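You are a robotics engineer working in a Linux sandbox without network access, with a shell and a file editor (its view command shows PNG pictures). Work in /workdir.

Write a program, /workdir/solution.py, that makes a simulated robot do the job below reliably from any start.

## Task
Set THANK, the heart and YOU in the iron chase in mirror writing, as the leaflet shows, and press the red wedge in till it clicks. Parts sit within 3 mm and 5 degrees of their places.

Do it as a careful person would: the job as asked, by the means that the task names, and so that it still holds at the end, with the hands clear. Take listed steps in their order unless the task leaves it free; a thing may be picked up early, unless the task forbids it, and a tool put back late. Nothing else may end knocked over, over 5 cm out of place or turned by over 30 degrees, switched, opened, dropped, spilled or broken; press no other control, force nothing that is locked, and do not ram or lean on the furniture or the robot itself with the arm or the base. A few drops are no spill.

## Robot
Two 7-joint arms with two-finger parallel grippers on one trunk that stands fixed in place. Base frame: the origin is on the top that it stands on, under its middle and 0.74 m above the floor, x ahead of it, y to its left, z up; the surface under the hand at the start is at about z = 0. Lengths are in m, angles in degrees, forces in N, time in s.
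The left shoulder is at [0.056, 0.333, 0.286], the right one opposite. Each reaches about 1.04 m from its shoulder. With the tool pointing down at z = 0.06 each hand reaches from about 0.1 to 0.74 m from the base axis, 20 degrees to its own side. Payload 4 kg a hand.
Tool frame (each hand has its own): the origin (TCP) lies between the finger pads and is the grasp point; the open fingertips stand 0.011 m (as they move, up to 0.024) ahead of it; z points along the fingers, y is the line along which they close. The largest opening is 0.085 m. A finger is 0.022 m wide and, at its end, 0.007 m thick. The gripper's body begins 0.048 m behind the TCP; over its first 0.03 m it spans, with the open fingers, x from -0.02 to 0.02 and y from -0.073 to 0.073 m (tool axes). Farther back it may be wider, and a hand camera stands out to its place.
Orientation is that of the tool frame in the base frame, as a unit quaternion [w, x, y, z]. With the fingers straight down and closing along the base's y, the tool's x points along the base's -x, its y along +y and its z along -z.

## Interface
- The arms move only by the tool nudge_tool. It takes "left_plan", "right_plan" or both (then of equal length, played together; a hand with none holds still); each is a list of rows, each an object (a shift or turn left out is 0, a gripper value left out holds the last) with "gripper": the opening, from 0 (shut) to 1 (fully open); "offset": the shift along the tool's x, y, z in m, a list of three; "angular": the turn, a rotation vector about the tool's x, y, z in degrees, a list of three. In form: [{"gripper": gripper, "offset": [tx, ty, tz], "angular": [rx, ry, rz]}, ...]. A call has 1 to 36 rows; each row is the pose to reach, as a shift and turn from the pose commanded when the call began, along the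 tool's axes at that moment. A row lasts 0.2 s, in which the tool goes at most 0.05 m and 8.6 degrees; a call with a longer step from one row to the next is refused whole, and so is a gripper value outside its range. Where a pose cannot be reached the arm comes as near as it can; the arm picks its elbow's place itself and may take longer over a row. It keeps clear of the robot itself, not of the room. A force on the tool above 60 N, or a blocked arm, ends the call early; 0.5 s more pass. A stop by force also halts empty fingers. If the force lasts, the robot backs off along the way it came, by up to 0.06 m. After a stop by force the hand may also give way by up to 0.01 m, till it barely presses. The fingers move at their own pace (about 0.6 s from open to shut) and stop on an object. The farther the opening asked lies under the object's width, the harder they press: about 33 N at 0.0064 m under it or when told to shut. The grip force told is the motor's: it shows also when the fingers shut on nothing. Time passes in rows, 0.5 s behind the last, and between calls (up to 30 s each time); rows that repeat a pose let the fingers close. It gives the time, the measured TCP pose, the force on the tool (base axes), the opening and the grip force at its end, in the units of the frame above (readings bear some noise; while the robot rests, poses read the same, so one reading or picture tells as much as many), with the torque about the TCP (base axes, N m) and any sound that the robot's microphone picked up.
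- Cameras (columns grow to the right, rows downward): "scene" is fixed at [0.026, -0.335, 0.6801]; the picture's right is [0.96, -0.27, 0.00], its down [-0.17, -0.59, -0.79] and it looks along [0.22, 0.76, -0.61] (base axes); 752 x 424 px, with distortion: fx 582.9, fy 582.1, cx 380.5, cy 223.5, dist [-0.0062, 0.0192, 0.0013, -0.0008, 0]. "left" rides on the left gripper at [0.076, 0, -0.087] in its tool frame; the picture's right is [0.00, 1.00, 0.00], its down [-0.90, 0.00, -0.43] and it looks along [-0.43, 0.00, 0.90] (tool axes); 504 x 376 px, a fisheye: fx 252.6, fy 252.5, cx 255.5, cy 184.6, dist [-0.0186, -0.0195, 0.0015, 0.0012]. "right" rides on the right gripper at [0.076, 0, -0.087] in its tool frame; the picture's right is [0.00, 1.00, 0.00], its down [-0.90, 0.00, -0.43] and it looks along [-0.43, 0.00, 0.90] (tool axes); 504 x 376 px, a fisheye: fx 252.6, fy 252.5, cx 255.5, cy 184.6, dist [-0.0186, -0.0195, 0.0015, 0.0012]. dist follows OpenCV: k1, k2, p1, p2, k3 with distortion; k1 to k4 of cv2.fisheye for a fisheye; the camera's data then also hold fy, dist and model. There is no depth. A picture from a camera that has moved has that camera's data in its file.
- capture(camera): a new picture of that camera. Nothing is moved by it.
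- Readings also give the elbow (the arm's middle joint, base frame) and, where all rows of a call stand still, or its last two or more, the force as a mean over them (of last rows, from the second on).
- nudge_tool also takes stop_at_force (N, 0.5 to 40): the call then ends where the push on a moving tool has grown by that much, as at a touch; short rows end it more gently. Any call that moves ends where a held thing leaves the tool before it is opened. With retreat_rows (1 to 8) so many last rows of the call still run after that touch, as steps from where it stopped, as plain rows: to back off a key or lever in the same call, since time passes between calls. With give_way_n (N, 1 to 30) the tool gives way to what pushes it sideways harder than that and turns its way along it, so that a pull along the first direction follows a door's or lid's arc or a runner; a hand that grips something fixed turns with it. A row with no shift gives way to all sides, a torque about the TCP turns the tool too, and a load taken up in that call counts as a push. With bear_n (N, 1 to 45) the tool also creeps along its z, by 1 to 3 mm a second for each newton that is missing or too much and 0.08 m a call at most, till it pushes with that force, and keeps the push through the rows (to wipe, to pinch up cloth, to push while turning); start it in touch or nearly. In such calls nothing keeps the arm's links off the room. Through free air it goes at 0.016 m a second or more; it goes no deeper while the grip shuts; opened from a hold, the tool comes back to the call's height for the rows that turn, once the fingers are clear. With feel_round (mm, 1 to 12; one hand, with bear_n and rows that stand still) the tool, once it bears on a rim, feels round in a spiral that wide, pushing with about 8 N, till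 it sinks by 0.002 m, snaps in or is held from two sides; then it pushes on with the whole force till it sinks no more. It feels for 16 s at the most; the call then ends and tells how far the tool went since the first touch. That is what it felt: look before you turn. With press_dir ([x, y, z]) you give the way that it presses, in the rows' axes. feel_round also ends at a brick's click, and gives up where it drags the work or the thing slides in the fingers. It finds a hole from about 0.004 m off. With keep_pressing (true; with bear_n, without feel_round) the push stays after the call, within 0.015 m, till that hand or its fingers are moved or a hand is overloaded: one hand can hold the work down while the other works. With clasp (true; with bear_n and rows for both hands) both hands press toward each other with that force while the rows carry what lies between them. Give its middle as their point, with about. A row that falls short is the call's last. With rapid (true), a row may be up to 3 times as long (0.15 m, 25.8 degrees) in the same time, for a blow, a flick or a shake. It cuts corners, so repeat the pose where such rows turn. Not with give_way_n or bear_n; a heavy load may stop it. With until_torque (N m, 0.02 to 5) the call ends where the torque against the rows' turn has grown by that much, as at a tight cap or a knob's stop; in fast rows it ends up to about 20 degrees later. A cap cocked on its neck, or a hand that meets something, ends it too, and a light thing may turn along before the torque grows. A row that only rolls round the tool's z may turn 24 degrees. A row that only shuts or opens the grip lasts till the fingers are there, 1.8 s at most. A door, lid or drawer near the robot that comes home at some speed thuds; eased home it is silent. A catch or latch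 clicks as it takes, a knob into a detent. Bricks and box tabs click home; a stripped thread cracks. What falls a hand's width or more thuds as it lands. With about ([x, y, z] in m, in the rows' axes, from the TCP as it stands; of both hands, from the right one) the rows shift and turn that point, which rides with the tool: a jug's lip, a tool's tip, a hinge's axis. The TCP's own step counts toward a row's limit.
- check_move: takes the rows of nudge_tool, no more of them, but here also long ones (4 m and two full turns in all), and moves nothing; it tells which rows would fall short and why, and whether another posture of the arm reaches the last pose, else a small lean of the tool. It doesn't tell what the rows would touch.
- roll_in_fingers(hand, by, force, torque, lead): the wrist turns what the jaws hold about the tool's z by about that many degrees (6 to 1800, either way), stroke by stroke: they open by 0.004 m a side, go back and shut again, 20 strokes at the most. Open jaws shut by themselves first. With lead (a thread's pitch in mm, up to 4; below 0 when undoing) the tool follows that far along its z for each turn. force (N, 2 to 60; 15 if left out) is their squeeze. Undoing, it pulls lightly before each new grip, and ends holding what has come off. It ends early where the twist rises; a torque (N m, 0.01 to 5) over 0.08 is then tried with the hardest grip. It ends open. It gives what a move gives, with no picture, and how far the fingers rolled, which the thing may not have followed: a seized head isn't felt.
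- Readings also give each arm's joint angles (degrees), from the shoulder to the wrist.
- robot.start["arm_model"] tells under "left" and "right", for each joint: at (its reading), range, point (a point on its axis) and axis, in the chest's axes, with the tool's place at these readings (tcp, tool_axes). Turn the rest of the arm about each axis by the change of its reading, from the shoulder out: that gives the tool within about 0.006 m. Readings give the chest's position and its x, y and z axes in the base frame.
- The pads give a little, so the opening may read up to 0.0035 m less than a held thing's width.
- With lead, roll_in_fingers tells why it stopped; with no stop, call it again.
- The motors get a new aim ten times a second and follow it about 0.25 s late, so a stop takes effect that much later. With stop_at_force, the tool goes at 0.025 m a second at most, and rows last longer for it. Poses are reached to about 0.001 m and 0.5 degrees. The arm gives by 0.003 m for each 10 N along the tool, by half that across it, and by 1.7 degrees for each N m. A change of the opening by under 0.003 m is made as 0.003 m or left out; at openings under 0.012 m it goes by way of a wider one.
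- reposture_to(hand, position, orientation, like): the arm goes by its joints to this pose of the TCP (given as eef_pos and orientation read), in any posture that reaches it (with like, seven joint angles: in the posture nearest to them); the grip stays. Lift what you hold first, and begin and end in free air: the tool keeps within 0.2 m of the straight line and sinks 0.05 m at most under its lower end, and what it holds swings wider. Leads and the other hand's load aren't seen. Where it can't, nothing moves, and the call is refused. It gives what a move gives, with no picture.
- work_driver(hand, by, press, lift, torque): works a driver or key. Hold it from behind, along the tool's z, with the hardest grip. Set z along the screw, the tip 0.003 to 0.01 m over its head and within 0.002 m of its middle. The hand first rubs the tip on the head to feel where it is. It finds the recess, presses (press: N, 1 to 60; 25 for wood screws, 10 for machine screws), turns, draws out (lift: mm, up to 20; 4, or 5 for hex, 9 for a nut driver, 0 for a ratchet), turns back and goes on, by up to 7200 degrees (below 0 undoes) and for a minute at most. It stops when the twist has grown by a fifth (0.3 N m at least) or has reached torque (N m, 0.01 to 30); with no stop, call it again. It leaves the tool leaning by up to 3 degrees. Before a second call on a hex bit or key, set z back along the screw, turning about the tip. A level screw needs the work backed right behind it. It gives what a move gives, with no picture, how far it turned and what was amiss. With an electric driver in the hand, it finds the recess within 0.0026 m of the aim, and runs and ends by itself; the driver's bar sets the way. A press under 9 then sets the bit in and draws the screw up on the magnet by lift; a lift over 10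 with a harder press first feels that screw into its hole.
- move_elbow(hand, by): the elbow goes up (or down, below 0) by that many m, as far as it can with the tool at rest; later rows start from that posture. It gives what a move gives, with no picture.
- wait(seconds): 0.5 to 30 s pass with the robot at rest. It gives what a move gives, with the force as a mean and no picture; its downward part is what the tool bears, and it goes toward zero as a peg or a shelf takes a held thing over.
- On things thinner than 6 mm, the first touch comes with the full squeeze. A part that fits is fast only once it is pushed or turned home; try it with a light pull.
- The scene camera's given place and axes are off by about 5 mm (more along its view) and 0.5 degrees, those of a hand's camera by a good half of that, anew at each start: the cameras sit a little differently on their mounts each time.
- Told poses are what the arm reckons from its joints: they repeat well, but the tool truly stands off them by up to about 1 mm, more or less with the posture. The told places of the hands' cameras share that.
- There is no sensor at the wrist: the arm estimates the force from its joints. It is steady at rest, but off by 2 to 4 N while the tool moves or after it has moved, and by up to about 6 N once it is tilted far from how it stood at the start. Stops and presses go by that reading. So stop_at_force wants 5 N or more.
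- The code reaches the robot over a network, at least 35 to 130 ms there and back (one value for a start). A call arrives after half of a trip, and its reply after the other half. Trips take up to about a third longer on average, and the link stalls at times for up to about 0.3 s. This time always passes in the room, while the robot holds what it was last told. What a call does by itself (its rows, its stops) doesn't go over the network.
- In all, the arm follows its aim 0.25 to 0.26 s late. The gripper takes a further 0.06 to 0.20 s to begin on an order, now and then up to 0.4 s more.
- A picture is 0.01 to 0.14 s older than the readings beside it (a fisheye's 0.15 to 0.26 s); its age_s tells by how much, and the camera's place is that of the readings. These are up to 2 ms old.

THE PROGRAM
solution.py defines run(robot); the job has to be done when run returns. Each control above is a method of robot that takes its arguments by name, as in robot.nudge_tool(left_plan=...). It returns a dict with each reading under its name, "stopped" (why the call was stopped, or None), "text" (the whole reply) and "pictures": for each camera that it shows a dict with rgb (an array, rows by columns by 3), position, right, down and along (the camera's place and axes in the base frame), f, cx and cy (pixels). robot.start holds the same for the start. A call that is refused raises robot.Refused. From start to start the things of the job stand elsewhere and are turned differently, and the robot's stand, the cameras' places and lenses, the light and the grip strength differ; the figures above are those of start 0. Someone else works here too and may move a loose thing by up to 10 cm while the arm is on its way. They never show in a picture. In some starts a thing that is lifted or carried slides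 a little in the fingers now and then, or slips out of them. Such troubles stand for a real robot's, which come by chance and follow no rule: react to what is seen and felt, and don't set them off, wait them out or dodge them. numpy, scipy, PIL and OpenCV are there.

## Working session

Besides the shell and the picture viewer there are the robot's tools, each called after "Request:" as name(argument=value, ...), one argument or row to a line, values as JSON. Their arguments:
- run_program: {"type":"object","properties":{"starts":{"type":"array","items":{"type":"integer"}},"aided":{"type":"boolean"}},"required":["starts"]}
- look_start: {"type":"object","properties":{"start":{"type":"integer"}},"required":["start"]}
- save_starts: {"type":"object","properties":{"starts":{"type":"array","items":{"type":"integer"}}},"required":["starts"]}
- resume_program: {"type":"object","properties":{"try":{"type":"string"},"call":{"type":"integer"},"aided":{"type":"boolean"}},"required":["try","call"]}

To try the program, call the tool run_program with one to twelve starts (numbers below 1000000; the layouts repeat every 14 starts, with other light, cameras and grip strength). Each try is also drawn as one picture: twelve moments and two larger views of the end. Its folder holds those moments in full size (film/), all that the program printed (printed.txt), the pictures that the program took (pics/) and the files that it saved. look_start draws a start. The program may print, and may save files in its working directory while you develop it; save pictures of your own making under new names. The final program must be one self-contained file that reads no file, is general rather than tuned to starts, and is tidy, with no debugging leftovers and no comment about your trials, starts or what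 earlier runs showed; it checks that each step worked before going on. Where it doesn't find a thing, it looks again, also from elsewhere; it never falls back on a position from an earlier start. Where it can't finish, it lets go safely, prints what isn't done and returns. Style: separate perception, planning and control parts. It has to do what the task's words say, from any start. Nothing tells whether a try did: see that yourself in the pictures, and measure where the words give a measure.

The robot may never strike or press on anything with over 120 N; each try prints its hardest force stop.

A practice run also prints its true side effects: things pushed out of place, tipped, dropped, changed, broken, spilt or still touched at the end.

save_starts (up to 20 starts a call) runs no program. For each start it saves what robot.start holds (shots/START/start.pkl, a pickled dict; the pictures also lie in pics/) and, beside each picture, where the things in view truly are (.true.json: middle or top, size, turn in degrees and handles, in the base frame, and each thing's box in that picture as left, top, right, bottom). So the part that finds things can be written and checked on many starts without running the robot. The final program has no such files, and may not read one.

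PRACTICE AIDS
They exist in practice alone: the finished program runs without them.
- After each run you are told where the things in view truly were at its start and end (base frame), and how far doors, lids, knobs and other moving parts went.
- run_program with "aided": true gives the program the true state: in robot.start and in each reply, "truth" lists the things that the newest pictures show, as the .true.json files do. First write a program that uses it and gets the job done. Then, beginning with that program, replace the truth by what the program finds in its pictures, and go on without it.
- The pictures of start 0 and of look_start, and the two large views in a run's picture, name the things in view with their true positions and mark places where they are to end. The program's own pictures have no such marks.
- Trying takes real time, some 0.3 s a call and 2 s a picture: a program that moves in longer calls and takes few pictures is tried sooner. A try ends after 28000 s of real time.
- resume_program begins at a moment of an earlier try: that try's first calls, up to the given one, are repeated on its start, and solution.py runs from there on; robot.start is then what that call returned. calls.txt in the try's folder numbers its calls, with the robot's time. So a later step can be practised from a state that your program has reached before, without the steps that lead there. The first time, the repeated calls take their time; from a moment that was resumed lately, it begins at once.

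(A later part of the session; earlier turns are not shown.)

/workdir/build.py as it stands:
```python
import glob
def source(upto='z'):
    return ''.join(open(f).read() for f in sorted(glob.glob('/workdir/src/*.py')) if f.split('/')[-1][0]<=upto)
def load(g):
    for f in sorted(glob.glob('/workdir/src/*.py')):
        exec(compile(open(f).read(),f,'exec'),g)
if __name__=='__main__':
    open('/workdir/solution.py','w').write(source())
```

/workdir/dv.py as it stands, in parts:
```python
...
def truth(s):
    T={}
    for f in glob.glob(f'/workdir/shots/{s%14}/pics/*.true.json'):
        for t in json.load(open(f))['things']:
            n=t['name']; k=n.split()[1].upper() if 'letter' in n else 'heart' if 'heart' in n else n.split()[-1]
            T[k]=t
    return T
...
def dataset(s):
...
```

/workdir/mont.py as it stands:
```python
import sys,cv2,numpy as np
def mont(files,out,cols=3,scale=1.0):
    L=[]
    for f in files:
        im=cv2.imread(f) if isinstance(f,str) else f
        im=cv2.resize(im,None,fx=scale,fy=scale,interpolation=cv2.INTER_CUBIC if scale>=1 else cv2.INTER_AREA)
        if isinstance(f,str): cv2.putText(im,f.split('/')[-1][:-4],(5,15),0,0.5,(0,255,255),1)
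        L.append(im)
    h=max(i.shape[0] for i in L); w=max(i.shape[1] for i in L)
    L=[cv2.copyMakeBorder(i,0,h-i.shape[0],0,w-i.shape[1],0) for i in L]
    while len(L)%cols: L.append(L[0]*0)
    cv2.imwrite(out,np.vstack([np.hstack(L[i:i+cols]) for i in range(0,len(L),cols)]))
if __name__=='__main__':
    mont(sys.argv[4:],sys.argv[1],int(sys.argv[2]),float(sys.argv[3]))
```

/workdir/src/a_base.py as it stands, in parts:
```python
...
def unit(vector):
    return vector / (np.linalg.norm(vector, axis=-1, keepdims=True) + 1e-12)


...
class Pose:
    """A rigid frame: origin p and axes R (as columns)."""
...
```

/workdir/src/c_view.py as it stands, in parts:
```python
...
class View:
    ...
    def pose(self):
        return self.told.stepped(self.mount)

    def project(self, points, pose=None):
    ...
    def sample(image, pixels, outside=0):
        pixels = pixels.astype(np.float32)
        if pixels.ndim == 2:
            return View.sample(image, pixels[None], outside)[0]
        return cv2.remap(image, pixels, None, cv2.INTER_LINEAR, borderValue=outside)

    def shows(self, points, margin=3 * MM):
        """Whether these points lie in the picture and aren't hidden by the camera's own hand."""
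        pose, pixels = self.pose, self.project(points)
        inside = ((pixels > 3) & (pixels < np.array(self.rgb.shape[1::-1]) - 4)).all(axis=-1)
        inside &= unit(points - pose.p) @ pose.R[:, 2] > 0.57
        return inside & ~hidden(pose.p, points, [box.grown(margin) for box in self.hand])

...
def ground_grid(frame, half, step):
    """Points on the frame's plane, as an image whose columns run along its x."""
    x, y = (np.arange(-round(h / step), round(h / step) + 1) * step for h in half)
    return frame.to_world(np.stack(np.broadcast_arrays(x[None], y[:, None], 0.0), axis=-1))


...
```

```bash
cd /workdir && cat src/e_pieces.py && cat rec.py dv.py
```

```text
# ======================================================================================================
# Perception: the pieces, by drawing their shapes and comparing that with the pictures
# ======================================================================================================

PATCH_REACH, PATCH_STEP, OVERSAMPLING = 29 * MM, 1 * MM, 3
CUBE_TURNS = Rotation.create_group("O").as_matrix().round()
FREE, FLAT = np.eye(6), np.eye(6)[[0, 1, 5]]
PROBE = np.array([0.6 * MM] * 3 + [2.5 * DEG] * 3)


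class Surroundings:
    """What may hide a piece, what it may rest on, and what has a piece's colours without being it."""

    def __init__(self, board, chase, leaflet, others=()):
        self.board, self.others = board, list(others)
        self.supports = [TABLE, board_box(board)] + chase_boxes(chase)
        self.marks = span((-110, -87), (-25, 25), (CHASE_FLOOR / MM, CHASE_RIM / MM)).moved(chase)
        self.solids = self.supports[1:] + self.others + ROBOT_BOXES + [leaflet_box(leaflet)]
        self.coloured = [box.grown(1.5 * MM) for box in self.others] + [leaflet_box(leaflet).grown(4 * MM)]

    def lookalikes(self, eye, rays):
        """For wood and for red, the rays that end on something else of that colour."""
        on_top = self.board.to_local(eye + rays * ((BOARD_TOP - eye[2]) / rays[..., 2:]))
        border = (self.supports[1].grown(1.2 * MM).hit(eye, rays) < np.inf) & (
            np.abs(on_top[..., :2]) > MAT_HALF - 1.2 * MM).any(axis=-1)
        both = hidden(eye, eye + 10 * rays, self.coloured)
        return np.stack([both | border, both | (self.marks.hit(eye, rays) < np.inf)], axis=-1)

    def height_over(self, points):
        """How far these points could sink before the first of them rests on something."""
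        floor = np.zeros(len(points))
        for box in self.supports[1:]:
            over = (np.abs(box.pose.to_local(points)[:, :2]) < box.half[:2] - MM).all(axis=1)
            floor[over] = np.maximum(floor[over], box.pose.p[2] + box.half[2])
        return (points[:, 2] - floor).min()


class Patch:
    """The wood and red round one piece in one view, as a pinhole camera aimed at it would see them."""

    def __init__(self, view, near, surroundings, hand_margin=2 * MM):
        eye, centre = view.pose.p, near.pose.p
        along = unit(centre - eye)
        right = unit(np.cross(view.pose.R[:, 1], along))
        self.view, self.distance = view, np.linalg.norm(centre - eye)
        self.frame = Pose(eye, np.stack([right, np.cross(along, right), along], axis=1))
        points = ground_grid(Pose(centre, self.frame.R), (PATCH_REACH, PATCH_REACH), PATCH_STEP)
        pixels, rays = view.project(points), points - eye
        self.seen = np.stack([view.sample(view.wood, pixels), view.sample(view.red, pixels)], axis=-1)
        self.background = self.seen * surroundings.lookalikes(eye, rays)
        depth = near.hit(eye, rays)
        own = depth < np.inf
        covered = hidden(eye, eye + rays * np.where(own, depth, 0)[..., None], surroundings.solids)
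        usable = view.shows(eye + rays * np.where(own, depth, 1)[..., None], hand_margin)
        usable &= cv2.dilate(np.uint8(covered), np.ones((3, 3))) == 0
        self.visible = usable[own].mean()
        self.weight = np.float32(usable * min(1, 0.18 / self.distance))[..., None]
        self.blur = math.hypot(self.distance / 230, 0.4 * MM) / PATCH_STEP

    def outline(self, points):
        """Places on the oversampled canvas, in sixteenths of a pixel."""
        q = self.frame.to_local(points)
        at = (q[..., :2] / q[..., 2:] * self.distance + PATCH_REACH) / PATCH_STEP
        return np.int32(((at + 0.5) * OVERSAMPLING - 0.5) * 16)

    def errors(self, shape, pose, blur=0.0):
        size = len(self.seen)
        canvas = np.zeros((size * OVERSAMPLING, size * OVERSAMPLING, 3), np.uint8)  # wood, red, covered
        layers = [([cv2.convexHull(self.outline(pose.to_world(shape.body)))], shape.body_colour)]
        if shape.face.size:
            face = (self.outline(pose.to_world(shape.face)), shape.face_colour)
            in_view = pose.to_local(self.frame.p)[2] > shape.half[2] - RELIEF
            layers = layers + [face] if in_view else [face] + layers
        for polygons, colour in layers:
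            for polygon in polygons:
                cv2.fillPoly(canvas, [polygon], (*colour, 255), shift=4)
        drawn = cv2.resize(canvas, (size, size), interpolation=cv2.INTER_AREA) * np.float32(1 / 255)
        drawn = cv2.GaussianBlur(drawn, (0, 0), self.blur)
        errors = (drawn[..., :2] + (1 - drawn[..., 2:]) * self.background - self.seen) * self.weight
        return (cv2.GaussianBlur(errors, (0, 0), blur) if blur else errors).ravel()


def patches_of(views, near, surroundings, count=5):
    """The best few views of a place, from as different directions as there are."""
    centre = near.pose.p
    patches = [Patch(view, near, surroundings) for view in views
               if np.linalg.norm(view.pose.p - centre) < 0.36 and view.shows(centre[None], -3 * MM)[0]]
    patches, chosen = [patch for patch in patches if patch.visible > 0.45], []

    def worth(patch):
        apart = min([angle_between(patch.frame.R[:, 2], other.frame.R[:, 2]) for other in chosen] + [40 * DEG])
        return patch.visible / patch.distance ** 2 * (apart + 5 * DEG)

    while patches and len(chosen) < count:
        chosen.append(max(patches, key=worth))
        patches.remove(chosen[-1])
    return chosen


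@dataclass
class Fit:
    shape: Shape
    pose: Pose
    cost: float = math.inf

    @property
    def box(self):
        return Box(self.pose, self.shape.half)

    @property
    def lean(self):
        """How far the piece is from lying flat on one of its sides."""
        return math.acos(min(1, np.abs(self.pose.R[2]).max()))


def mismatch(patches, shape, pose, blur=0.0):
    return np.concatenate([patch.errors(shape, pose, blur) for patch in patches])


def refine(patches, shape, pose, freedoms=FREE, surroundings=None, rounds=6, blur=0.0):
    """Moves a shape along the freedoms (shifts and turns in base axes) until it matches the patches best.
    With surroundings it is also held to rest on them."""

    def moved(pose, amounts):
        step = amounts @ freedoms * PROBE
        return Pose(pose.p + step[:3], turn(step[3:]) @ pose.R)

    def errors(pose):
        gap = surroundings.height_over(pose.to_world(shape.skin)) if surroundings else 0.0
        return np.r_[mismatch(patches, shape, pose, blur), np.clip(gap / MM, -6, 6)]

    now, probes = errors(pose), np.eye(len(freedoms))
    for _ in range(rounds):
        slope = np.stack([errors(moved(pose, probe)) - errors(moved(pose, -probe)) for probe in probes]) / 2
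        step = -np.linalg.solve(slope @ slope.T + 0.05 * probes, slope @ now)
        step /= max(1, np.abs(step).max() / 4)
        tried = [(errors(moved(pose, k * step)), k) for k in (0.4, 1, 2)]
        after, k = min(tried, key=lambda result: result[0] @ result[0])
        if after @ after > 0.998 * (now @ now):
            break
        pose, now = moved(pose, k * step), after
    return Fit(shape, pose, float(now @ now))


def laid_flat(shape, pose, surroundings):
    """The nearest pose in which the shape lies flat on what is under it."""
    axis = np.abs(pose.R[2]).argmax()
    up = pose.R[:, axis] * np.sign(pose.R[2, axis])
    pose = Pose(pose.p, turn(unit(np.cross(up, UP)) * angle_between(up, UP)) @ pose.R)
    return pose.shifted(-UP * surroundings.height_over(pose.to_world(shape.skin)))


def settled(patches, fit, surroundings):
    """The fit, laid flat unless the pictures clearly say that it leans."""
    if fit.lean > 16 * DEG:
        return fit
    flat = refine(patches, fit.shape, laid_flat(fit.shape, fit.pose, surroundings), FLAT)
    return flat if flat.cost < (1.5 if fit.lean < 9 * DEG else 1.1) * fit.cost else fit


def rough_poses(patches, centre, surroundings):
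    """Poses of a plain block that fills the same outlines, whichever way up it is."""
    filled = [copy.copy(patch) for patch in patches]
    for patch in filled:
        solid = cv2.morphologyEx(patch.seen.max(axis=-1), cv2.MORPH_CLOSE, cv2.getStructuringElement(2, (9, 9)))
        patch.background = np.dstack([solid * (patch.background.max(axis=-1) > 0.05), 0 * solid])
        patch.seen = np.dstack([solid, 0 * solid])
    outside = np.abs(surroundings.board.to_local(centre)[:2]) - BOARD_HALF
    edge = surroundings.board.R[:, 1 - outside.argmax()]
    leans = (0, -25 * DEG, 25 * DEG) if abs(outside.max() - 6 * MM) < 20 * MM else (0,)
    fits = [refine(filled, PLAIN_BLOCK, Pose(centre, turn(edge * lean) @ about_z(yaw * DEG)), FREE, surroundings, 8, 1.5)
            for lean in leans for yaw in (0, 30, 60)]
    fits.sort(key=lambda fit: fit.cost)
    other = [fit for fit in fits if min(fits[0].pose.angle_to(Pose(R=fit.pose.R @ R)) for R in CUBE_TURNS) > 12 * DEG]
    return [fit.pose for fit in fits[:1] + other[:1]]


def recognise(patches, centre, surroundings, shapes):
    """Fits of the likeliest shapes in their likeliest positions, the best first."""

    def best_refined(guesses, count):
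        guesses.sort(key=lambda guess: np.square(mismatch(patches, *guess, 1.5)).sum())
        return [refine(patches, *guess, FREE, surroundings) for guess in guesses[:count]]

    def around(pose, turns):
        return [(shape, Pose(pose.p, pose.R @ R) * Pose(-shape.middle)) for shape in shapes for R in turns]

    fits = best_refined([guess for pose in rough_poses(patches, centre, surroundings)
                         for guess in around(pose, CUBE_TURNS)], 8)
    best = min(fits, key=lambda fit: fit.cost)
    middle = best.pose * Pose(best.shape.middle)
    fits += best_refined(around(middle, [R for R in CUBE_TURNS if R[2, 2] == 1]), 6)
    for normal in np.vstack([np.eye(3)[:2], -np.eye(3)]):
        fits += best_refined(around(middle, [R for R in CUBE_TURNS if R[:, 2] @ normal == 1]), 1)
    return sorted(fits, key=lambda fit: fit.cost)


def piece_spots(views, surroundings):
    """Places on and round the board that have a piece's colours in all views and aren't explained otherwise."""
    step = 3 * MM
    points = ground_grid(surroundings.board.shifted(UP * 17 * MM), BOARD_HALF + 0.12, step)
    votes, voters = np.zeros(points.shape[:2]), np.zeros(points.shape[:2])
    for view in views:
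        eye, pixels = view.pose.p, view.project(points)
        colours = np.stack([view.sample(view.wood, pixels), view.sample(view.red, pixels)], axis=-1)
        explained = surroundings.lookalikes(eye, points - eye)
        weight = (view.shows(points) & ~hidden(eye, points, ROBOT_BOXES) & ~explained.all(axis=-1)) * ramp(
            -np.linalg.norm(points - eye, axis=-1), -0.4, -0.2)
        votes += weight * cv2.morphologyEx((colours * ~explained).max(axis=-1), cv2.MORPH_CLOSE, np.ones((3, 3)))
        voters += weight * ~explained[..., 0]
    score = cv2.GaussianBlur(votes, (0, 0), 1.7) / (cv2.GaussianBlur(voters, (0, 0), 1.7) + 0.15)
    peaks = (score == maximum_filter(score, 11)) & (score > 0.42)
    return list(points[peaks][np.argsort(-score[peaks])])
from dv import *
cv2.setNumThreads(1)
def show(patches,fit,label):
    L=[]
    for p in patches[:3]:
        P=ground_grid(Pose(p.frame.p+p.frame.R[:,2]*p.distance,p.frame.R),(PATCH_REACH,)*2,PATCH_STEP/2)
        im=p.view.sample(p.view.rgb,p.view.project(P))[:,:,::-1].copy(); im=np.uint8(255*(im/255.)**0.7)
        o=lambda x:np.int32(((p.outline(x)/16+0.5)/OVERSAMPLING-0.5)*2*8)
        cv2.polylines(im,[cv2.convexHull(o(fit.pose.to_world(fit.shape.body)))],True,(255,255,0),1,cv2.LINE_AA,3)
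        if fit.shape.face.size and fit.pose.to_local(p.frame.p)[2]>0: cv2.polylines(im,[o(fit.pose.to_world(fit.shape.face[2]))],True,(255,0,255),1,cv2.LINE_AA,3)
        s=np.dstack([1-p.weight[...,0]/p.weight.max(),p.seen[...,0],p.seen[...,1]]); s=cv2.resize(np.uint8(s*255),im.shape[:2])
        L.append(np.vstack([im,s]))
    while len(L)<3: L.append(L[0]*0)
    im=np.hstack(L); cv2.putText(im,label,(2,12),0,0.42,(0,255,255),1); return im
def same(a,b):
    if a.shape is not b.shape: return False
    ang=a.pose.angle_to(b.pose)
    if a.shape.name in SAME_TURNED_ROUND: ang=min(ang,a.pose.angle_to(b.pose*Pose.flat(0,0,math.pi)))
    return ang<40*DEG
if __name__=='__main__':
  for s in map(int,sys.argv[1:]):
    V,b,c,l=dataset(s); T=truth(s); t0=time.time(); ims=[]
    SV=[v for v in V[3:] if v.tag[0]=='S']
    spots=piece_spots(SV,Surroundings(b,c,l)); P={k:np.array(t['centre']) for k,t in T.items() if k in SHAPES}
    boxes=[Box(Pose(q),[0.012]*3) for q in spots]; out=[]
    for i,q in enumerate(spots):
        sur=Surroundings(b,c,l,boxes[:i]+boxes[i+1:])
        patches=patches_of(SV,Box(Pose(q),[0.017]*3),sur)
        if not patches: out.append('nopatch'); continue
        fits=recognise(patches,q,sur,list(SHAPES.values())); f=settled(patches,fits[0],sur); boxes[i]=f.box
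        k=min(P,key=lambda k:np.linalg.norm(P[k]-q)); t=T[k]
        w=sum(float(p.weight.max())**2*p.visible for p in patches)
        rival=next(g for g in fits if not same(g,fits[0]))
        tilt=math.acos(np.clip(f.pose.R[2,2],-1,1))/DEG; dy=wrap(f.pose.yaw-t['yaw']*DEG)/DEG
        if k in SAME_TURNED_ROUND: dy=(dy+90)%180-90
        e=np.linalg.norm(f.pose.p-P[k])*1000
        bad=f.shape.name!=k or e>2.5 or abs(tilt-t['tilt'])>6 or (t['tilt']<45 and abs(dy)>5)
        lab=f"{k}>{f.shape.name} n{len(patches)} e{e:.1f} t{tilt:.0f}/{t['tilt']} y{dy:.0f} c{f.cost/w:.0f} r{rival.shape.name}{rival.cost/fits[0].cost:.2f}"
        out.append((k,bad,e,dy,f.cost/w,rival.cost/fits[0].cost,t['tilt']))
        if bad or rival.cost/fits[0].cost<1.25: print(s,'BAD' if bad else 'low',lab)
        ims.append(show(patches,f,lab))
    g=[o for o in out if o!='nopatch' and not o[1] and o[6]==0]
    print(s,'good upright',len(g),'e',np.max([o[2] for o in g]).round(1),'yaw',np.max([abs(o[3]) for o in g]).round(1),'cost',np.round([np.median([o[4] for o in g]),np.max([o[4] for o in g])]),'ratio',np.sort([o[5] for o in g])[:4],round(time.time()-t0))
    mont(ims,f'v/rec{s}.png',4)
import sys,pickle,glob,json,time; sys.path.insert(0,'/workdir')
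import build; build.load(globals())
from mont import mont
np.set_printoptions(suppress=True,precision=2,linewidth=200)
def rpose(r,side):
    w,x,y,z=r[side+'_orientation']; return Pose(r[side+'_eef_pos'],Rotation.from_quat((x,y,z,w)).as_matrix())
def mkview(p,cam,read,mounts):
    if cam=='scene': v=View(p,np.zeros(6))
    else:
        t=rpose(read,cam); w=read[cam+'_gripper_width']
        v=View(p,mounts[cam],[b.moved(t) for b in gripper_boxes(w)]); v.tool=t; v.width=w
    v.cam=cam; v.tag=p.get('tag',''); return v
def newmounts(): return {'left':np.zeros(6),'right':np.zeros(6)}
def startviews(s,mounts):
    S=pickle.load(open(f'/workdir/shots/{s}/start.pkl','rb'))
    return [mkview(p,c,S,mounts) for c,p in S['pictures'].items()]
def runviews(d,mounts):
    return [mkview(p,p['cam'],p['read'],mounts) for p in pickle.load(open(f'/workdir/runs/{d}/shots.pkl','rb'))]
def truth(s):
    T={}
    for f in glob.glob(f'/workdir/shots/{s%14}/pics/*.true.json'):
        for t in json.load(open(f))['things']:
            n=t['name']; k=n.split()[1].upper() if 'letter' in n else 'heart' if 'heart' in n else n.split()[-1]
            T[k]=t
    return T
EDG=[(i,j) for i in range(8) for j in range(i) if np.abs(CORNERS[i]-CORNERS[j]).sum()==2]
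def bgr(v,k=1): return cv2.resize(v.rgb[:,:,::-1],None,fx=k,fy=k,interpolation=cv2.INTER_CUBIC)
def drawbox(im,v,b,col=(0,255,255),k=1):
    c=b.corners()
    for i,j in EDG:
        P=np.linspace(c[i],c[j],12); ok=unit(P-v.pose.p)@v.pose.R[:,2]>0.2
        if ok.sum()>1: cv2.polylines(im,[np.int32(((v.project(P[ok])+0.5)*k-0.5)*8)],False,col,1,cv2.LINE_AA,3)
RUNS={int(d.split('start')[-1]):d.split('/')[-1] for d in sorted(glob.glob('/workdir/runs/009_*')+glob.glob('/workdir/runs/011_*'))}
def dataset(s):
    import os
    m=newmounts(); V=runviews(RUNS[s],m); f=f'/workdir/v/cal{s}.pkl'
    if not os.path.exists(f):
        S=V[:3]; b=find_board(S); SV=[v for v in V[3:] if v.tag[0]=='S']
        b=calibrate(SV,b,list(m.values())); c0=find_chase(SV,b); c,ok=fit_chase(SV,c0,[],(5,4,3,2),5*MM); ok=(round(ok,2),c0.p[:2]*1e3)
        l=find_leaflet(V,b)
        pickle.dump((b.p,b.R,c.p,c.R,l.p,l.R,m),open(f,'wb')); print(s,ok,b.p[:2]*1e3,c.p[:2]*1e3,round(c.yaw/DEG,2),l.p[:2]*1e3,round(l.yaw/DEG,1),[np.r_[x[:3]*1e3,x[3:]/DEG] for x in m.values()])
    a=pickle.load(open(f,'rb'))
    for k in m: m[k][:]=a[6][k]
    return V,Pose(a[0],a[1]),Pose(a[2],a[3]),Pose(a[4],a[5])
```

```bash
cd /workdir && cat src/d_fixture.py
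```

```text
# ======================================================================================================
# Perception: board, chase and the cameras' mounts
# ======================================================================================================


def find_board(views):
    """The board as the large green rectangle on the table, with its y away from the robot; None if not all seen."""
    step = 4 * MM
    points = ground_grid(Pose((0.35, 0, BOARD_TOP)), (0.45, 0.9), step)
    green = cv2.morphologyEx(np.uint8(best_of(views, "green", points) > 0.5), cv2.MORPH_OPEN, np.ones((3, 3)))
    count, labels, stats, _ = cv2.connectedComponentsWithStats(green)
    if count < 2:
        return None
    mat = points[labels == 1 + stats[1:, cv2.CC_STAT_AREA].argmax()]
    centre, size, degrees = cv2.minAreaRect(np.float32(mat[:, :2]))
    if np.abs(np.sort(size)[::-1] - 2 * MAT_HALF).max() > 35 * MM:
        return None
    yaw = (degrees + 90 * (size[1] > size[0])) * DEG
    return Pose.flat(*centre, yaw if math.sin(yaw) < 0 else yaw + math.pi)


def find_chase(views, board):
    """The chase as the bar that hides the mat, turned by its red marks; None if there is no such bar."""
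    step = 3 * MM
    points = ground_grid(board.shifted(UP * (CHASE_RIM + BOARD_TOP) / 2), MAT_HALF, step)
    covered = np.float32(np.nan_to_num(1 - 2 * best_of(views, "green", points)))
    best = (0.55, None)
    for yaw in np.arange(0, 180, 2) * DEG:
        gap = Box(Pose.flat(0, 0, yaw), (*CHASE_HALF, 1)).distance(ground_grid(Pose(), (0.135, 0.135), step))
        bar, ring = gap < 0, (gap > 0) & (gap < 12 * MM)
        score = cv2.filter2D(covered, -1, np.float32(bar / bar.sum() - ring / ring.sum()) / 2,
                             borderType=cv2.BORDER_CONSTANT)
        if score.max() > best[0]:
            best = (score.max(), Pose.flat(*points.reshape(-1, 3)[score.argmax()][:2], board.yaw + yaw))
    if best[1] is None:
        return None
    ways = [best[1], best[1] * Pose.flat(0, 0, math.pi)]
    marks = [np.nansum(best_of(views, "red", ground_grid(way * Pose((-0.098, 0, 0.02)), (0.012, 0.024), step)))
             for way in ways]
    return ways[np.argmax(marks)] if max(marks) > 2 * min(marks) + 3 else None


def find_leaflet(views, board):
    """The middle of the foot of the pale page that leans back behind the board, with x the way it leans."""
    up, across = np.linspace(0.01, 0.2, 20), np.linspace(-1, 1, 21) * (PAGE_WIDTH / 2 - 5 * MM)
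    rim = np.array([(0, s * PAGE_WIDTH / 2, z) for s in (-1, 1) for z in up] + [(0, y, 3 * MM) for y in across])
    outward = np.array([(0, s, 0) for s in (-1, 1) for _ in up] + [(0, 0, -1)] * len(across))

    def contrast(foot, band):
        page = page_frame(foot)
        inner, outer = (page.to_world(rim + k * band * outward) for k in (-1, 1))
        steps = np.concatenate([np.log((view.values(view.brightness, inner) + 10)
                                       / (view.values(view.brightness, outer) + 10)) for view in views])
        return np.nansum(np.clip(steps, -0.5, 0.5))

    behind = board * Pose.flat(0, BOARD_HALF[1], math.pi / 2)
    foot = max((behind * Pose.flat(x, y, 0) for x in np.arange(0, 0.1, 0.015) for y in np.arange(-0.24, 0.25, 0.02)),
               key=lambda foot: contrast(foot, 15 * MM))
    for band in (12 * MM, 8 * MM, 5 * MM, 3 * MM, 3 * MM):
        foot = max((foot * Pose.flat(*np.multiply(move, band * np.array([0.6, 0.6, 3])))
                    for move in itertools.product((0, -1, 1), repeat=3)), key=lambda foot: contrast(foot, band))
    return foot


def line_samples(across_x, across_y, half, z, step):
    """Points with in-plane normals on lines of constant x and of constant y that span +-half."""
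    points, normals = [], []
    for axis, places in enumerate((across_x, across_y)):
        reach = half[1 - axis] - 3 * MM
        for place in places:
            for t in np.linspace(-reach, reach, max(4, int(2 * reach / step))):
                points.append((place, t, z) if axis == 0 else (t, place, z))
                normals.append(np.eye(3)[axis] * (-1 if place < 0 else 1))
    return np.array(points), np.array(normals)


def rectangle_samples(half, z, step):
    return line_samples((-half[0], half[0]), (-half[1], half[1]), half, z, step)


MAT_EDGE = rectangle_samples(MAT_HALF, BOARD_TOP, 8 * MM)
MAT_LINES = line_samples(np.arange(-11, 12) * MAT_GRID, np.arange(-4, 5) * MAT_GRID, MAT_HALF, BOARD_TOP, 11 * MM)
CHASE_OUTER = rectangle_samples(CHASE_HALF, CHASE_RIM, 4 * MM)
CHASE_INNER = rectangle_samples(CHANNEL_HALF, CHASE_RIM, 4 * MM)


@dataclass
class Edges:
    """Model points of the board or the chase, and where in a view their edges were found."""
    view: View
    points: np.ndarray
    pixels: np.ndarray
    normals: np.ndarray
    sought: int

    def errors(self, body_pose):
        return ((self.view.project(body_pose.to_world(self.points)) - self.pixels) * self.normals).sum(axis=1)


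def find_edges(view, pose, samples, kind, reach, wanted):
    """Searches across each sample for a bright line ("ridge"), a step up along its normal ("rise") or any "step"."""
    points, normals = samples
    world, outward = pose.to_world(points), normals @ pose.R.T
    pixels = view.project(world)
    keep = view.shows(world) & (np.linalg.norm(world - view.pose.p, axis=1) < 0.42)
    keep &= wanted(world, outward)
    if not keep.any():
        return Edges(view, points[keep], pixels[keep], pixels[keep], 0)
    points, world, outward, pixels = points[keep], world[keep], outward[keep], pixels[keep]
    along = unit(view.project(world + MM * np.cross(UP, outward)) - pixels)
    across = along[:, ::-1] * (-1, 1)
    across *= np.sign(((view.project(world + MM * outward) - pixels) * across).sum(axis=1))[:, None]
    offsets = np.arange(-reach - 2, reach + 2.1, 0.5)
    line = pixels[:, None] + offsets[:, None] * across[:, None]
    profile = sum(view.sample(view.brightness, line + k * along[:, None]) for k in range(-3, 4)) / 7
    if kind == "ridge":
        sides = np.stack([profile[:, :-8], profile[:, 8:]])
        response, least = profile[:, 4:-4] - sides.mean(axis=0), 1.5 + 0.6 * np.ptp(sides, axis=0)
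    else:
        response = profile[:, 6:-2] - profile[:, 2:-6]
        response, least = np.abs(response) if kind == "step" else response, np.full(response.shape, 7)
    rows, best = np.arange(len(points)), response.argmax(axis=1)
    peak = np.clip(best, 1, response.shape[1] - 2)
    before, top, after = (response[rows, peak + k] for k in (-1, 0, 1))
    good = (peak == best) & (top > least[rows, peak])
    shift = offsets[4:-4][peak] + 0.25 * (before - after) / (before - 2 * top + after - 1e-6)
    return Edges(view, points[good], (pixels + shift[:, None] * across)[good], across[good], len(good))


def board_edges(view, board, reach):
    def on_mat(world, outward, offsets):
        return np.all([view.sample(view.green, view.project(world + k * MM * outward)) > 0.6 for k in offsets], axis=0)

    found = [find_edges(view, board, MAT_EDGE, "rise", reach,
                        lambda world, outward: on_mat(world, outward, (-4 - reach,)))]
    if reach < 6:
        found.append(find_edges(view, board, MAT_LINES, "ridge", reach,
                                lambda world, outward: on_mat(world, outward, (-3, 3))))
    return found


def chase_edges(view, chase, reach, in_front=()):
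    eye = view.pose.p

    def in_sight(world, outward):
        return ~hidden(eye, world, [box.grown(2.5 * MM) for box in in_front])

    def clear_of_foot(world, outward):
        """An outer edge is left out where the foot of its wall shows right beside it."""
        gap = np.linalg.norm(view.project(world - UP * (CHASE_RIM - BOARD_TOP)) - view.project(world), axis=1)
        facing = ((eye - world) * outward).sum(axis=1)
        wide = gap * facing / np.linalg.norm((eye - world)[:, :2], axis=1) > 2 * reach
        return in_sight(world, outward) & ((facing < 0) | wide)

    return [find_edges(view, chase, CHASE_OUTER, "step", reach, clear_of_foot),
            find_edges(view, chase, CHASE_INNER, "rise", reach, in_sight)]


def solve(errors, x, start, spread, scale):
    """Least squares that shrugs off errors well beyond scale and is drawn towards start by 1 per spread."""
    for _ in range(4):
        now = errors(x)
        slope = np.stack([(errors(x + 1e-3 * step) - now) * 1e3 for step in np.diag(spread)], axis=1)
        weighted = slope.T / (1 + (now / scale) ** 2)
        x = x - spread * np.linalg.solve(weighted @ slope + np.eye(len(x)), weighted @ now + (x - start) / spread)
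    return x


def calibrate(views, board, mounts):
    """The board, fitted together with the mounts of the cameras that took the views; these are set in place."""
    start = np.r_[board.p[:2], board.yaw, np.zeros(6 * len(mounts))]
    spread = np.r_[0.02, 0.02, 0.1, ([2 * MM, 2 * MM, 4 * MM] + [0.2 * DEG] * 3) * len(mounts)]
    x = np.r_[start[:3], np.ravel(mounts)]

    def errors(x):
        for mount, value in zip(mounts, x[3:].reshape(-1, 6)):
            mount[:] = value
        return np.concatenate([e.errors(Pose.flat(*x[:3])) for e in edges])

    for reach in (14, 10, 7, 4, 2.5, 2):
        edges = [e for view in views for e in board_edges(view, Pose.flat(*x[:3]), reach)]
        x = solve(errors, x, start, spread, reach / 5)
        misses = np.abs(errors(x))
    return Pose.flat(*x[:3]) if len(misses) > 400 and np.median(misses) < 0.6 else None


def fit_chase(views, chase, in_front, reaches, spread):
    """The chase fitted to the edges of its rim, and the share of the visible rim that was found there."""
    start = x = np.r_[chase.p[:2], chase.yaw]

    def errors(x):
        return np.concatenate([e.errors(Pose.flat(*x)) for e in edges])

    for reach in reaches:
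        edges = [e for view in views for e in chase_edges(view, Pose.flat(*x), reach, in_front)]
        x = solve(errors, x, start, np.array([spread, spread, 10 * spread]), reach / 5)
    return Pose.flat(*x), (np.abs(errors(x)) < 1).sum() / max(20, sum(e.sought for e in edges))
```

```bash
cd /workdir && cat src/g_reach.py src/k_arm.py collect.py
```

```text
# ======================================================================================================
# Planning: what an arm can reach, and by which way
# ======================================================================================================

SHOULDERS = {"left": np.array([0.06, 0.33, 0.286]), "right": np.array([0.06, -0.33, 0.286])}
UPPER_ARM, FOREARM, WRIST_TO_TCP = 0.4208, 0.3143, 0.3095
WRIST_RANGE = (0.262, 0.718)
ROW_SHIFT, ROW_TURN = 45 * MM, 8 * DEG
RESTING = {"left": (65 * DEG, 0.36, 0.27, 0, 0, 0), "right": (5 * DEG, 0.33, 0.25, 0, 0, 0)}
TOOL_DOWN = np.diag([1.0, -1.0, -1.0])  # fingers down, camera towards +x


def posture(side, p, R):
    """Wrist distance, elbow height and the three wrist angles of the elbow-up posture, for stacks of tool poses."""
    wrist = p - WRIST_TO_TCP * R[..., 2] - SHOULDERS[side]
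    distance, radial = np.linalg.norm(wrist, axis=-1), unit(wrist * (1, 1, 0))
    lift = np.arcsin(wrist[..., 2] / distance) + np.arccos(
        np.clip((UPPER_ARM ** 2 + distance ** 2 - FOREARM ** 2) / (2 * UPPER_ARM * distance), -1, 1))
    elbow = UPPER_ARM * (np.cos(lift)[..., None] * radial + np.sin(lift)[..., None] * UP)
    forearm, sideways = unit(wrist - elbow), np.cross(radial, UP)
    m = np.stack([np.cross(sideways, forearm), sideways, forearm], axis=-2) @ R
    twist = np.arctan2(m[..., 1, 0] - m[..., 0, 1], m[..., 0, 0] + m[..., 1, 1])
    swing = np.arctan2(m[..., 1, 2], np.abs(m[..., 0, 2]) + 0.1) * np.sign(m[..., 0, 2])
    bend = np.arccos(np.clip(m[..., 2, 2], -1, 1)) * -np.sign(m[..., 0, 2])
    return distance, elbow[..., 2] + SHOULDERS[side][2], swing, bend, twist - swing


def strain(side, p, R):
    """How awkward tool poses are for an arm: about 0 when easy, infinite when out of reach."""
    distance, _, swing, bend, roll = posture(side, p, R)
    reached = ((distance > WRIST_RANGE[0]) & (distance < WRIST_RANGE[1]) & (np.abs(bend) < 110 * DEG)
               & (np.abs(roll) < 140 * DEG) & (np.abs(heading(side, p, R)[5]) < 140 * DEG))
    cost = (ramp(np.abs(roll), 90 * DEG, 140 * DEG) + ramp(np.abs(swing), 30 * DEG, 90 * DEG)
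            + ramp(-bend, -10 * DEG, 30 * DEG) + ramp(distance, 0.69, 0.73) + ramp(-distance, -0.29, -0.25))
    return np.where(reached, 0.3 * cost, np.inf)


def heading(side, p, R):
    """Coordinates in which straight lines are natural for the arm: the wrist's bearing and radius from the
    shoulder, the TCP's height, the tool's lean (outward, sideways) and its roll from 'camera outward'."""
    wrist = p - WRIST_TO_TCP * R[..., 2] - SHOULDERS[side]
    radial = unit(wrist * (1, 1, 0))
    m = np.stack([radial, np.cross(radial, UP), radial * 0 - UP], axis=-2) @ R
    return (np.arctan2(wrist[..., 1], wrist[..., 0]), np.hypot(wrist[..., 0], wrist[..., 1]), p[..., 2],
            m[..., 0, 2], m[..., 1, 2], np.arctan2(m[..., 1, 0] - m[..., 0, 1], m[..., 0, 0] + m[..., 1, 1]))


def from_heading(side, bearing, radius, height, outward, sideways, roll):
    lean = np.array([-sideways, outward, 0])
    R = about_z(bearing) @ TOOL_DOWN @ turn(unit(lean) * math.asin(np.linalg.norm(lean))) @ about_z(roll)
    wrist = SHOULDERS[side] + radius * np.array([math.cos(bearing), math.sin(bearing), 0])
    return Pose((*(wrist + WRIST_TO_TCP * R[:, 2])[:2], height), R)


def stacked(poses):
    return np.array([pose.p for pose in poses]), np.array([pose.R for pose in poses])


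def swing_between(side, start, end, rise=0.0):
    """Poses on the arm's natural way from start to end, arched by rise and at most one row apart."""
    a, b = (np.array(heading(side, pose.p, pose.R)) for pose in (start, end))

    def way(count):
        return [from_heading(side, *(a + t * (b - a) + np.eye(6)[2] * rise * min(1, 4 * t, 4 - 4 * t)))
                for t in np.arange(count) / count] + [end]

    rough = way(12)
    rows = max(max(np.linalg.norm(p.p - q.p) / ROW_SHIFT, p.angle_to(q) / ROW_TURN) for p, q in zip(rough, rough[1:]))
    return way(math.ceil(13 * rows + 0.01))[1:]


def clearance(p, R, parts, obstacles):
    """The least gap between boxes that lie along the tool's axes and the obstacles, for stacks of tool poses."""
    centres, halves = np.array([part.pose.p for part in parts]), np.array([part.half for part in parts])
    least, own = np.full(len(p), np.inf), np.broadcast_to(np.eye(3), R.shape)
    for obstacle in obstacles:
        other, offset = obstacle.pose.R.T @ R, (obstacle.pose.p - p)[:, None] @ R
        crossed = unit(np.cross(own[:, :, None], other[:, None])).reshape(-1, 9, 3)
        axes = np.concatenate([own, other, crossed], axis=1)
        spread = np.abs(axes @ other.transpose(0, 2, 1)) @ obstacle.half
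        gaps = np.abs(axes @ offset.transpose(0, 2, 1) - axes @ centres.T) - np.abs(axes) @ halves.T
        least = np.minimum(least, (gaps - spread[..., None]).max(axis=1).min(axis=1))
    return least


def clear_ways(side, start, end, parts, obstacles):
    """Ways from start to end, lowest first, that come no nearer to anything than their ends do or than is safe."""
    wanted = min(12 * MM, clearance(*stacked([start, end]), parts, obstacles).min() - 2 * MM)
    for rise in (0, 0.03, 0.07, 0.12):
        poses = swing_between(side, start, end, rise)
        if clearance(*stacked(poses), parts, obstacles).min() > wanted:
            yield poses


def looking_at(point, bearing, slope, distance):
    """The tool pose whose camera sees point a little above the fingers, from that bearing and slope off vertical."""
    eye = point + distance * (about_z(bearing) @ (math.sin(slope), 0, math.cos(slope)))
    R = about_z(bearing) @ turn((0, slope - 15 * DEG, 0)) @ TOOL_DOWN
    return Pose(eye - R @ CAMERA_ON_TOOL, R)


def viewpoints(point, bearing, slope, distance, obstacles, busy_side):
    """Arms and tool poses for looking at a point, those nearest to the asked bearing and slope first."""
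    changes = np.array(list(itertools.product(np.arange(-180, 180, 15), (-15, 0, 15)))) * DEG
    poses = [looking_at(point, bearing + aside, slope + lower, distance) for aside, lower in changes]
    p, R = stacked(poses)
    gap = clearance(p, R, hand_boxes(FULL_OPENING), obstacles)
    misfit = np.abs(changes) @ (1.0, 2.0) + np.where(gap > 12 * MM, 0, np.inf)
    options = [(cost, side, pose) for side in SHOULDERS
               for cost, pose in zip(misfit + strain(side, p, R) + 0.8 * (side != busy_side), poses)]
    return [(side, pose) for cost, side, pose in sorted(options, key=lambda option: option[0]) if cost < np.inf]


# ======================================================================================================
# Control: one arm
# ======================================================================================================


class Arm:
    """Moves one hand and takes its pictures. Rows count from the commanded pose, so that is kept as aim."""

    def __init__(self, robot, side):
        self.robot, self.side, self.reply = robot, side, robot.start
        self.aim, self.opening = self.pose, self.width
        self.mount = np.zeros(6)
        self.heard = ""

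    def reading(self, name):
        return self.reply[f"{self.side}_{name}"]

    @property
    def pose(self):
        w, x, y, z = self.reading("orientation")
        return Pose(self.reading("eef_pos"), Rotation.from_quat((x, y, z, w)).as_matrix())

    @property
    def width(self):
        return self.reading("gripper_width")

    def rows(self, poses):
        rows, spin = [], np.zeros(3)
        for pose in poses:
            short = turn_vector(self.aim.R.T @ pose.R)
            spin = min(short, short - 2 * math.pi * unit(short), key=lambda way: np.linalg.norm(way - spin))
            rows.append({"offset": self.aim.to_local(pose.p).tolist(), "angular": (spin / DEG).tolist(),
                         "gripper": float(np.clip(self.opening / FULL_OPENING, 0, 1))})
        return rows

    def follow(self, waypoints, step=ROW_SHIFT, rest=0, **options):
        """Goes through the waypoints in straight lines, then rests for some rows. Tells whether it arrived."""
        poses = [self.aim]
        for end in waypoints:
            start = poses[-1]
            shift, spin = end.p - start.p, turn_vector(start.R.T @ end.R)
            count = max(1, math.ceil(np.linalg.norm(shift) / step), math.ceil(np.linalg.norm(spin) / ROW_TURN))
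            poses += [Pose(start.p + shift * t, start.R @ turn(spin * t)) for t in np.arange(1, count + 1) / count]
        poses = poses[1:] + poses[-1:] * rest
        while poses:
            count = next((i for i, pose in enumerate(poses) if i == 36 or pose.angle_to(self.aim) > 170 * DEG),
                         len(poses))
            part, poses = poses[:count], poses[count:]
            self.reply = self.robot.nudge_tool(**{f"{self.side}_plan": self.rows(part)}, **options)
            self.heard += str(self.reply.get("heard", ""))
            if self.reply["stopped"] or "out of reach" in self.reply["text"]:
                self.aim = self.pose
                return False
            self.aim = part[-1]
        return True

    def can_follow(self, waypoints):
        """Asks the robot whether it would get through the waypoints without meeting a limit or itself."""
        picked = np.unique(np.linspace(0, len(waypoints) - 1, 36).round().astype(int))
        reply = self.robot.check_move(**{f"{self.side}_plan": self.rows([waypoints[i] for i in picked])})
        return "every row is in reach" in reply["text"]

    def set_opening(self, opening):
        if abs(opening - self.opening) > MM:
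            self.opening = opening
            self.follow([self.aim])

    def look(self):
        picture = self.robot.capture(camera=self.side)["pictures"][self.side]
        return View(picture, self.mount, [box.moved(self.pose) for box in gripper_boxes(self.width)])
import sys,time,pickle,os; sys.path.insert(0,'/workdir')
from dv import *
def run(robot):
    s=int(os.getcwd().split('start')[-1]); T=truth(s)
    arms={k:Arm(robot,k) for k in SHOULDERS}; m={k:a.mount for k,a in arms.items()}
    shots=[dict(p,cam=c,tag='start',read={k:v for k,v in robot.start.items() if k not in('pictures','text','truth')}) for c,p in robot.start['pictures'].items()]
    S=[mkview(p,p['cam'],p['read'],m) for p in shots]
    board=find_board(S); chase=find_chase(S,board); leaf=find_leaflet(S,board)
    obs=[TABLE,leaflet_box(leaf).grown(0.005),Box(board,(0.35,0.16,0.04))]+ROBOT_BOXES
    busy=['right']; fails=[0]
    def travel(arm,pose):
        for way in clear_ways(arm.side,arm.aim,pose,hand_boxes(arm.opening),obs):
            if arm.can_follow(way):
                ok=arm.follow(way,rest=3)
                if not ok: print('fell short',arm.reply['stopped'])
                return ok
        fails[0]+=1
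        return False
    def visit(point,bearing,slope,dist,tag):
        for side,pose in viewpoints(point,bearing,slope,dist,obs,busy[0])[:8]:
            if side!=busy[0]:
                travel(arms[busy[0]],from_heading(busy[0],*RESTING[busy[0]])); busy[0]=side
            arm=arms[side]
            if travel(arm,pose):
                r=robot.capture(camera=side); p=dict(r['pictures'][side]); p.update(cam=side,tag=tag,read={k:v for k,v in arm.reply.items() if k not in('pictures','text','truth')}); shots.append(p); return
        print('no view',tag)
    travel(arms['left'],from_heading('left',*RESTING['left']))
    def station(i):
        visit(board.to_world((0.3-0.075*i,(-0.1,0.06)[i%2],0.02)),board.yaw+math.pi+(0,-100,70,-30)[i%4]*DEG,15*DEG,0.21,f'S{i}')
    bad=[(k,np.array(t['centre'])) for k,t in T.items() if (len(k)==1 or k in('heart','wedge')) and t['tilt']]
    def inspect(k,c):
        for b in (-70,30,130): visit(c,b*DEG,40*DEG,0.16,f'{k}{b}')
    for i in range(6): station(i)
    for k,c in bad:
        if c[1]<0.42: inspect(k,c)
    for i in range(6,9): station(i)
    for k,c in bad:
        if c[1]>=0.42: inspect(k,c)
    print('fails',fails,''.join(p['cam'][0] for p in shots))
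    pickle.dump(shots,open('shots.pkl','wb'))
```

View /workdir/start0/pics/000_scene.png

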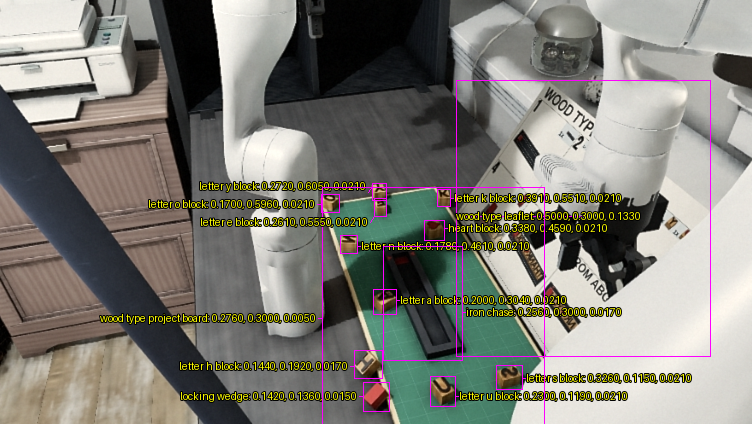

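```bash
cd /workdir && cat > t.py <<'E'
from dv import *
ims=[]
for s in (14,15,17,21,23,26):
    V,b,c,l=dataset(s); T=truth(s)
    SV=[v for v in V[3:] if v.tag[0]=='S']
    for k in ('A','K','heart','wedge','N','Y'):
        q=np.array(T[k]['centre'])
        vs=sorted([v for v in SV if v.shows(q[None])[0]],key=lambda v:np.linalg.norm(v.pose.p-q))
        v=vs[0]; eye=v.pose.p; along=unit(q-eye); right=unit(np.cross(v.pose.R[:,1],along)); R=np.stack([right,np.cross(along,right),along],1)
        P=ground_grid(Pose(q,R),(0.029,0.029),0.0005); px=v.project(P)
        im=v.sample(v.rgb,px)[:,:,::-1]; w=v.sample(v.warm,px); w=np.uint8(np.clip(w/np.percentile(w,97),0,1)*255)
        br=v.sample(v.brightness,px)
        ims.append(np.hstack([im,np.dstack([w]*3)]))
mont(ims,'v/a.png',6)
E
python3 t.py; cat mont.py
```

```text
import sys,cv2,numpy as np
def mont(files,out,cols=3,scale=1.0):
    L=[]
    for f in files:
        im=cv2.imread(f) if isinstance(f,str) else f
        im=cv2.resize(im,None,fx=scale,fy=scale,interpolation=cv2.INTER_CUBIC if scale>=1 else cv2.INTER_AREA)
        if isinstance(f,str): cv2.putText(im,f.split('/')[-1][:-4],(5,15),0,0.5,(0,255,255),1)
        L.append(im)
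    h=max(i.shape[0] for i in L); w=max(i.shape[1] for i in L)
    L=[cv2.copyMakeBorder(i,0,h-i.shape[0],0,w-i.shape[1],0) for i in L]
    while len(L)%cols: L.append(L[0]*0)
    cv2.imwrite(out,np.vstack([np.hstack(L[i:i+cols]) for i in range(0,len(L),cols)]))
if __name__=='__main__':
    mont(sys.argv[4:],sys.argv[1],int(sys.argv[2]),float(sys.argv[3]))
```

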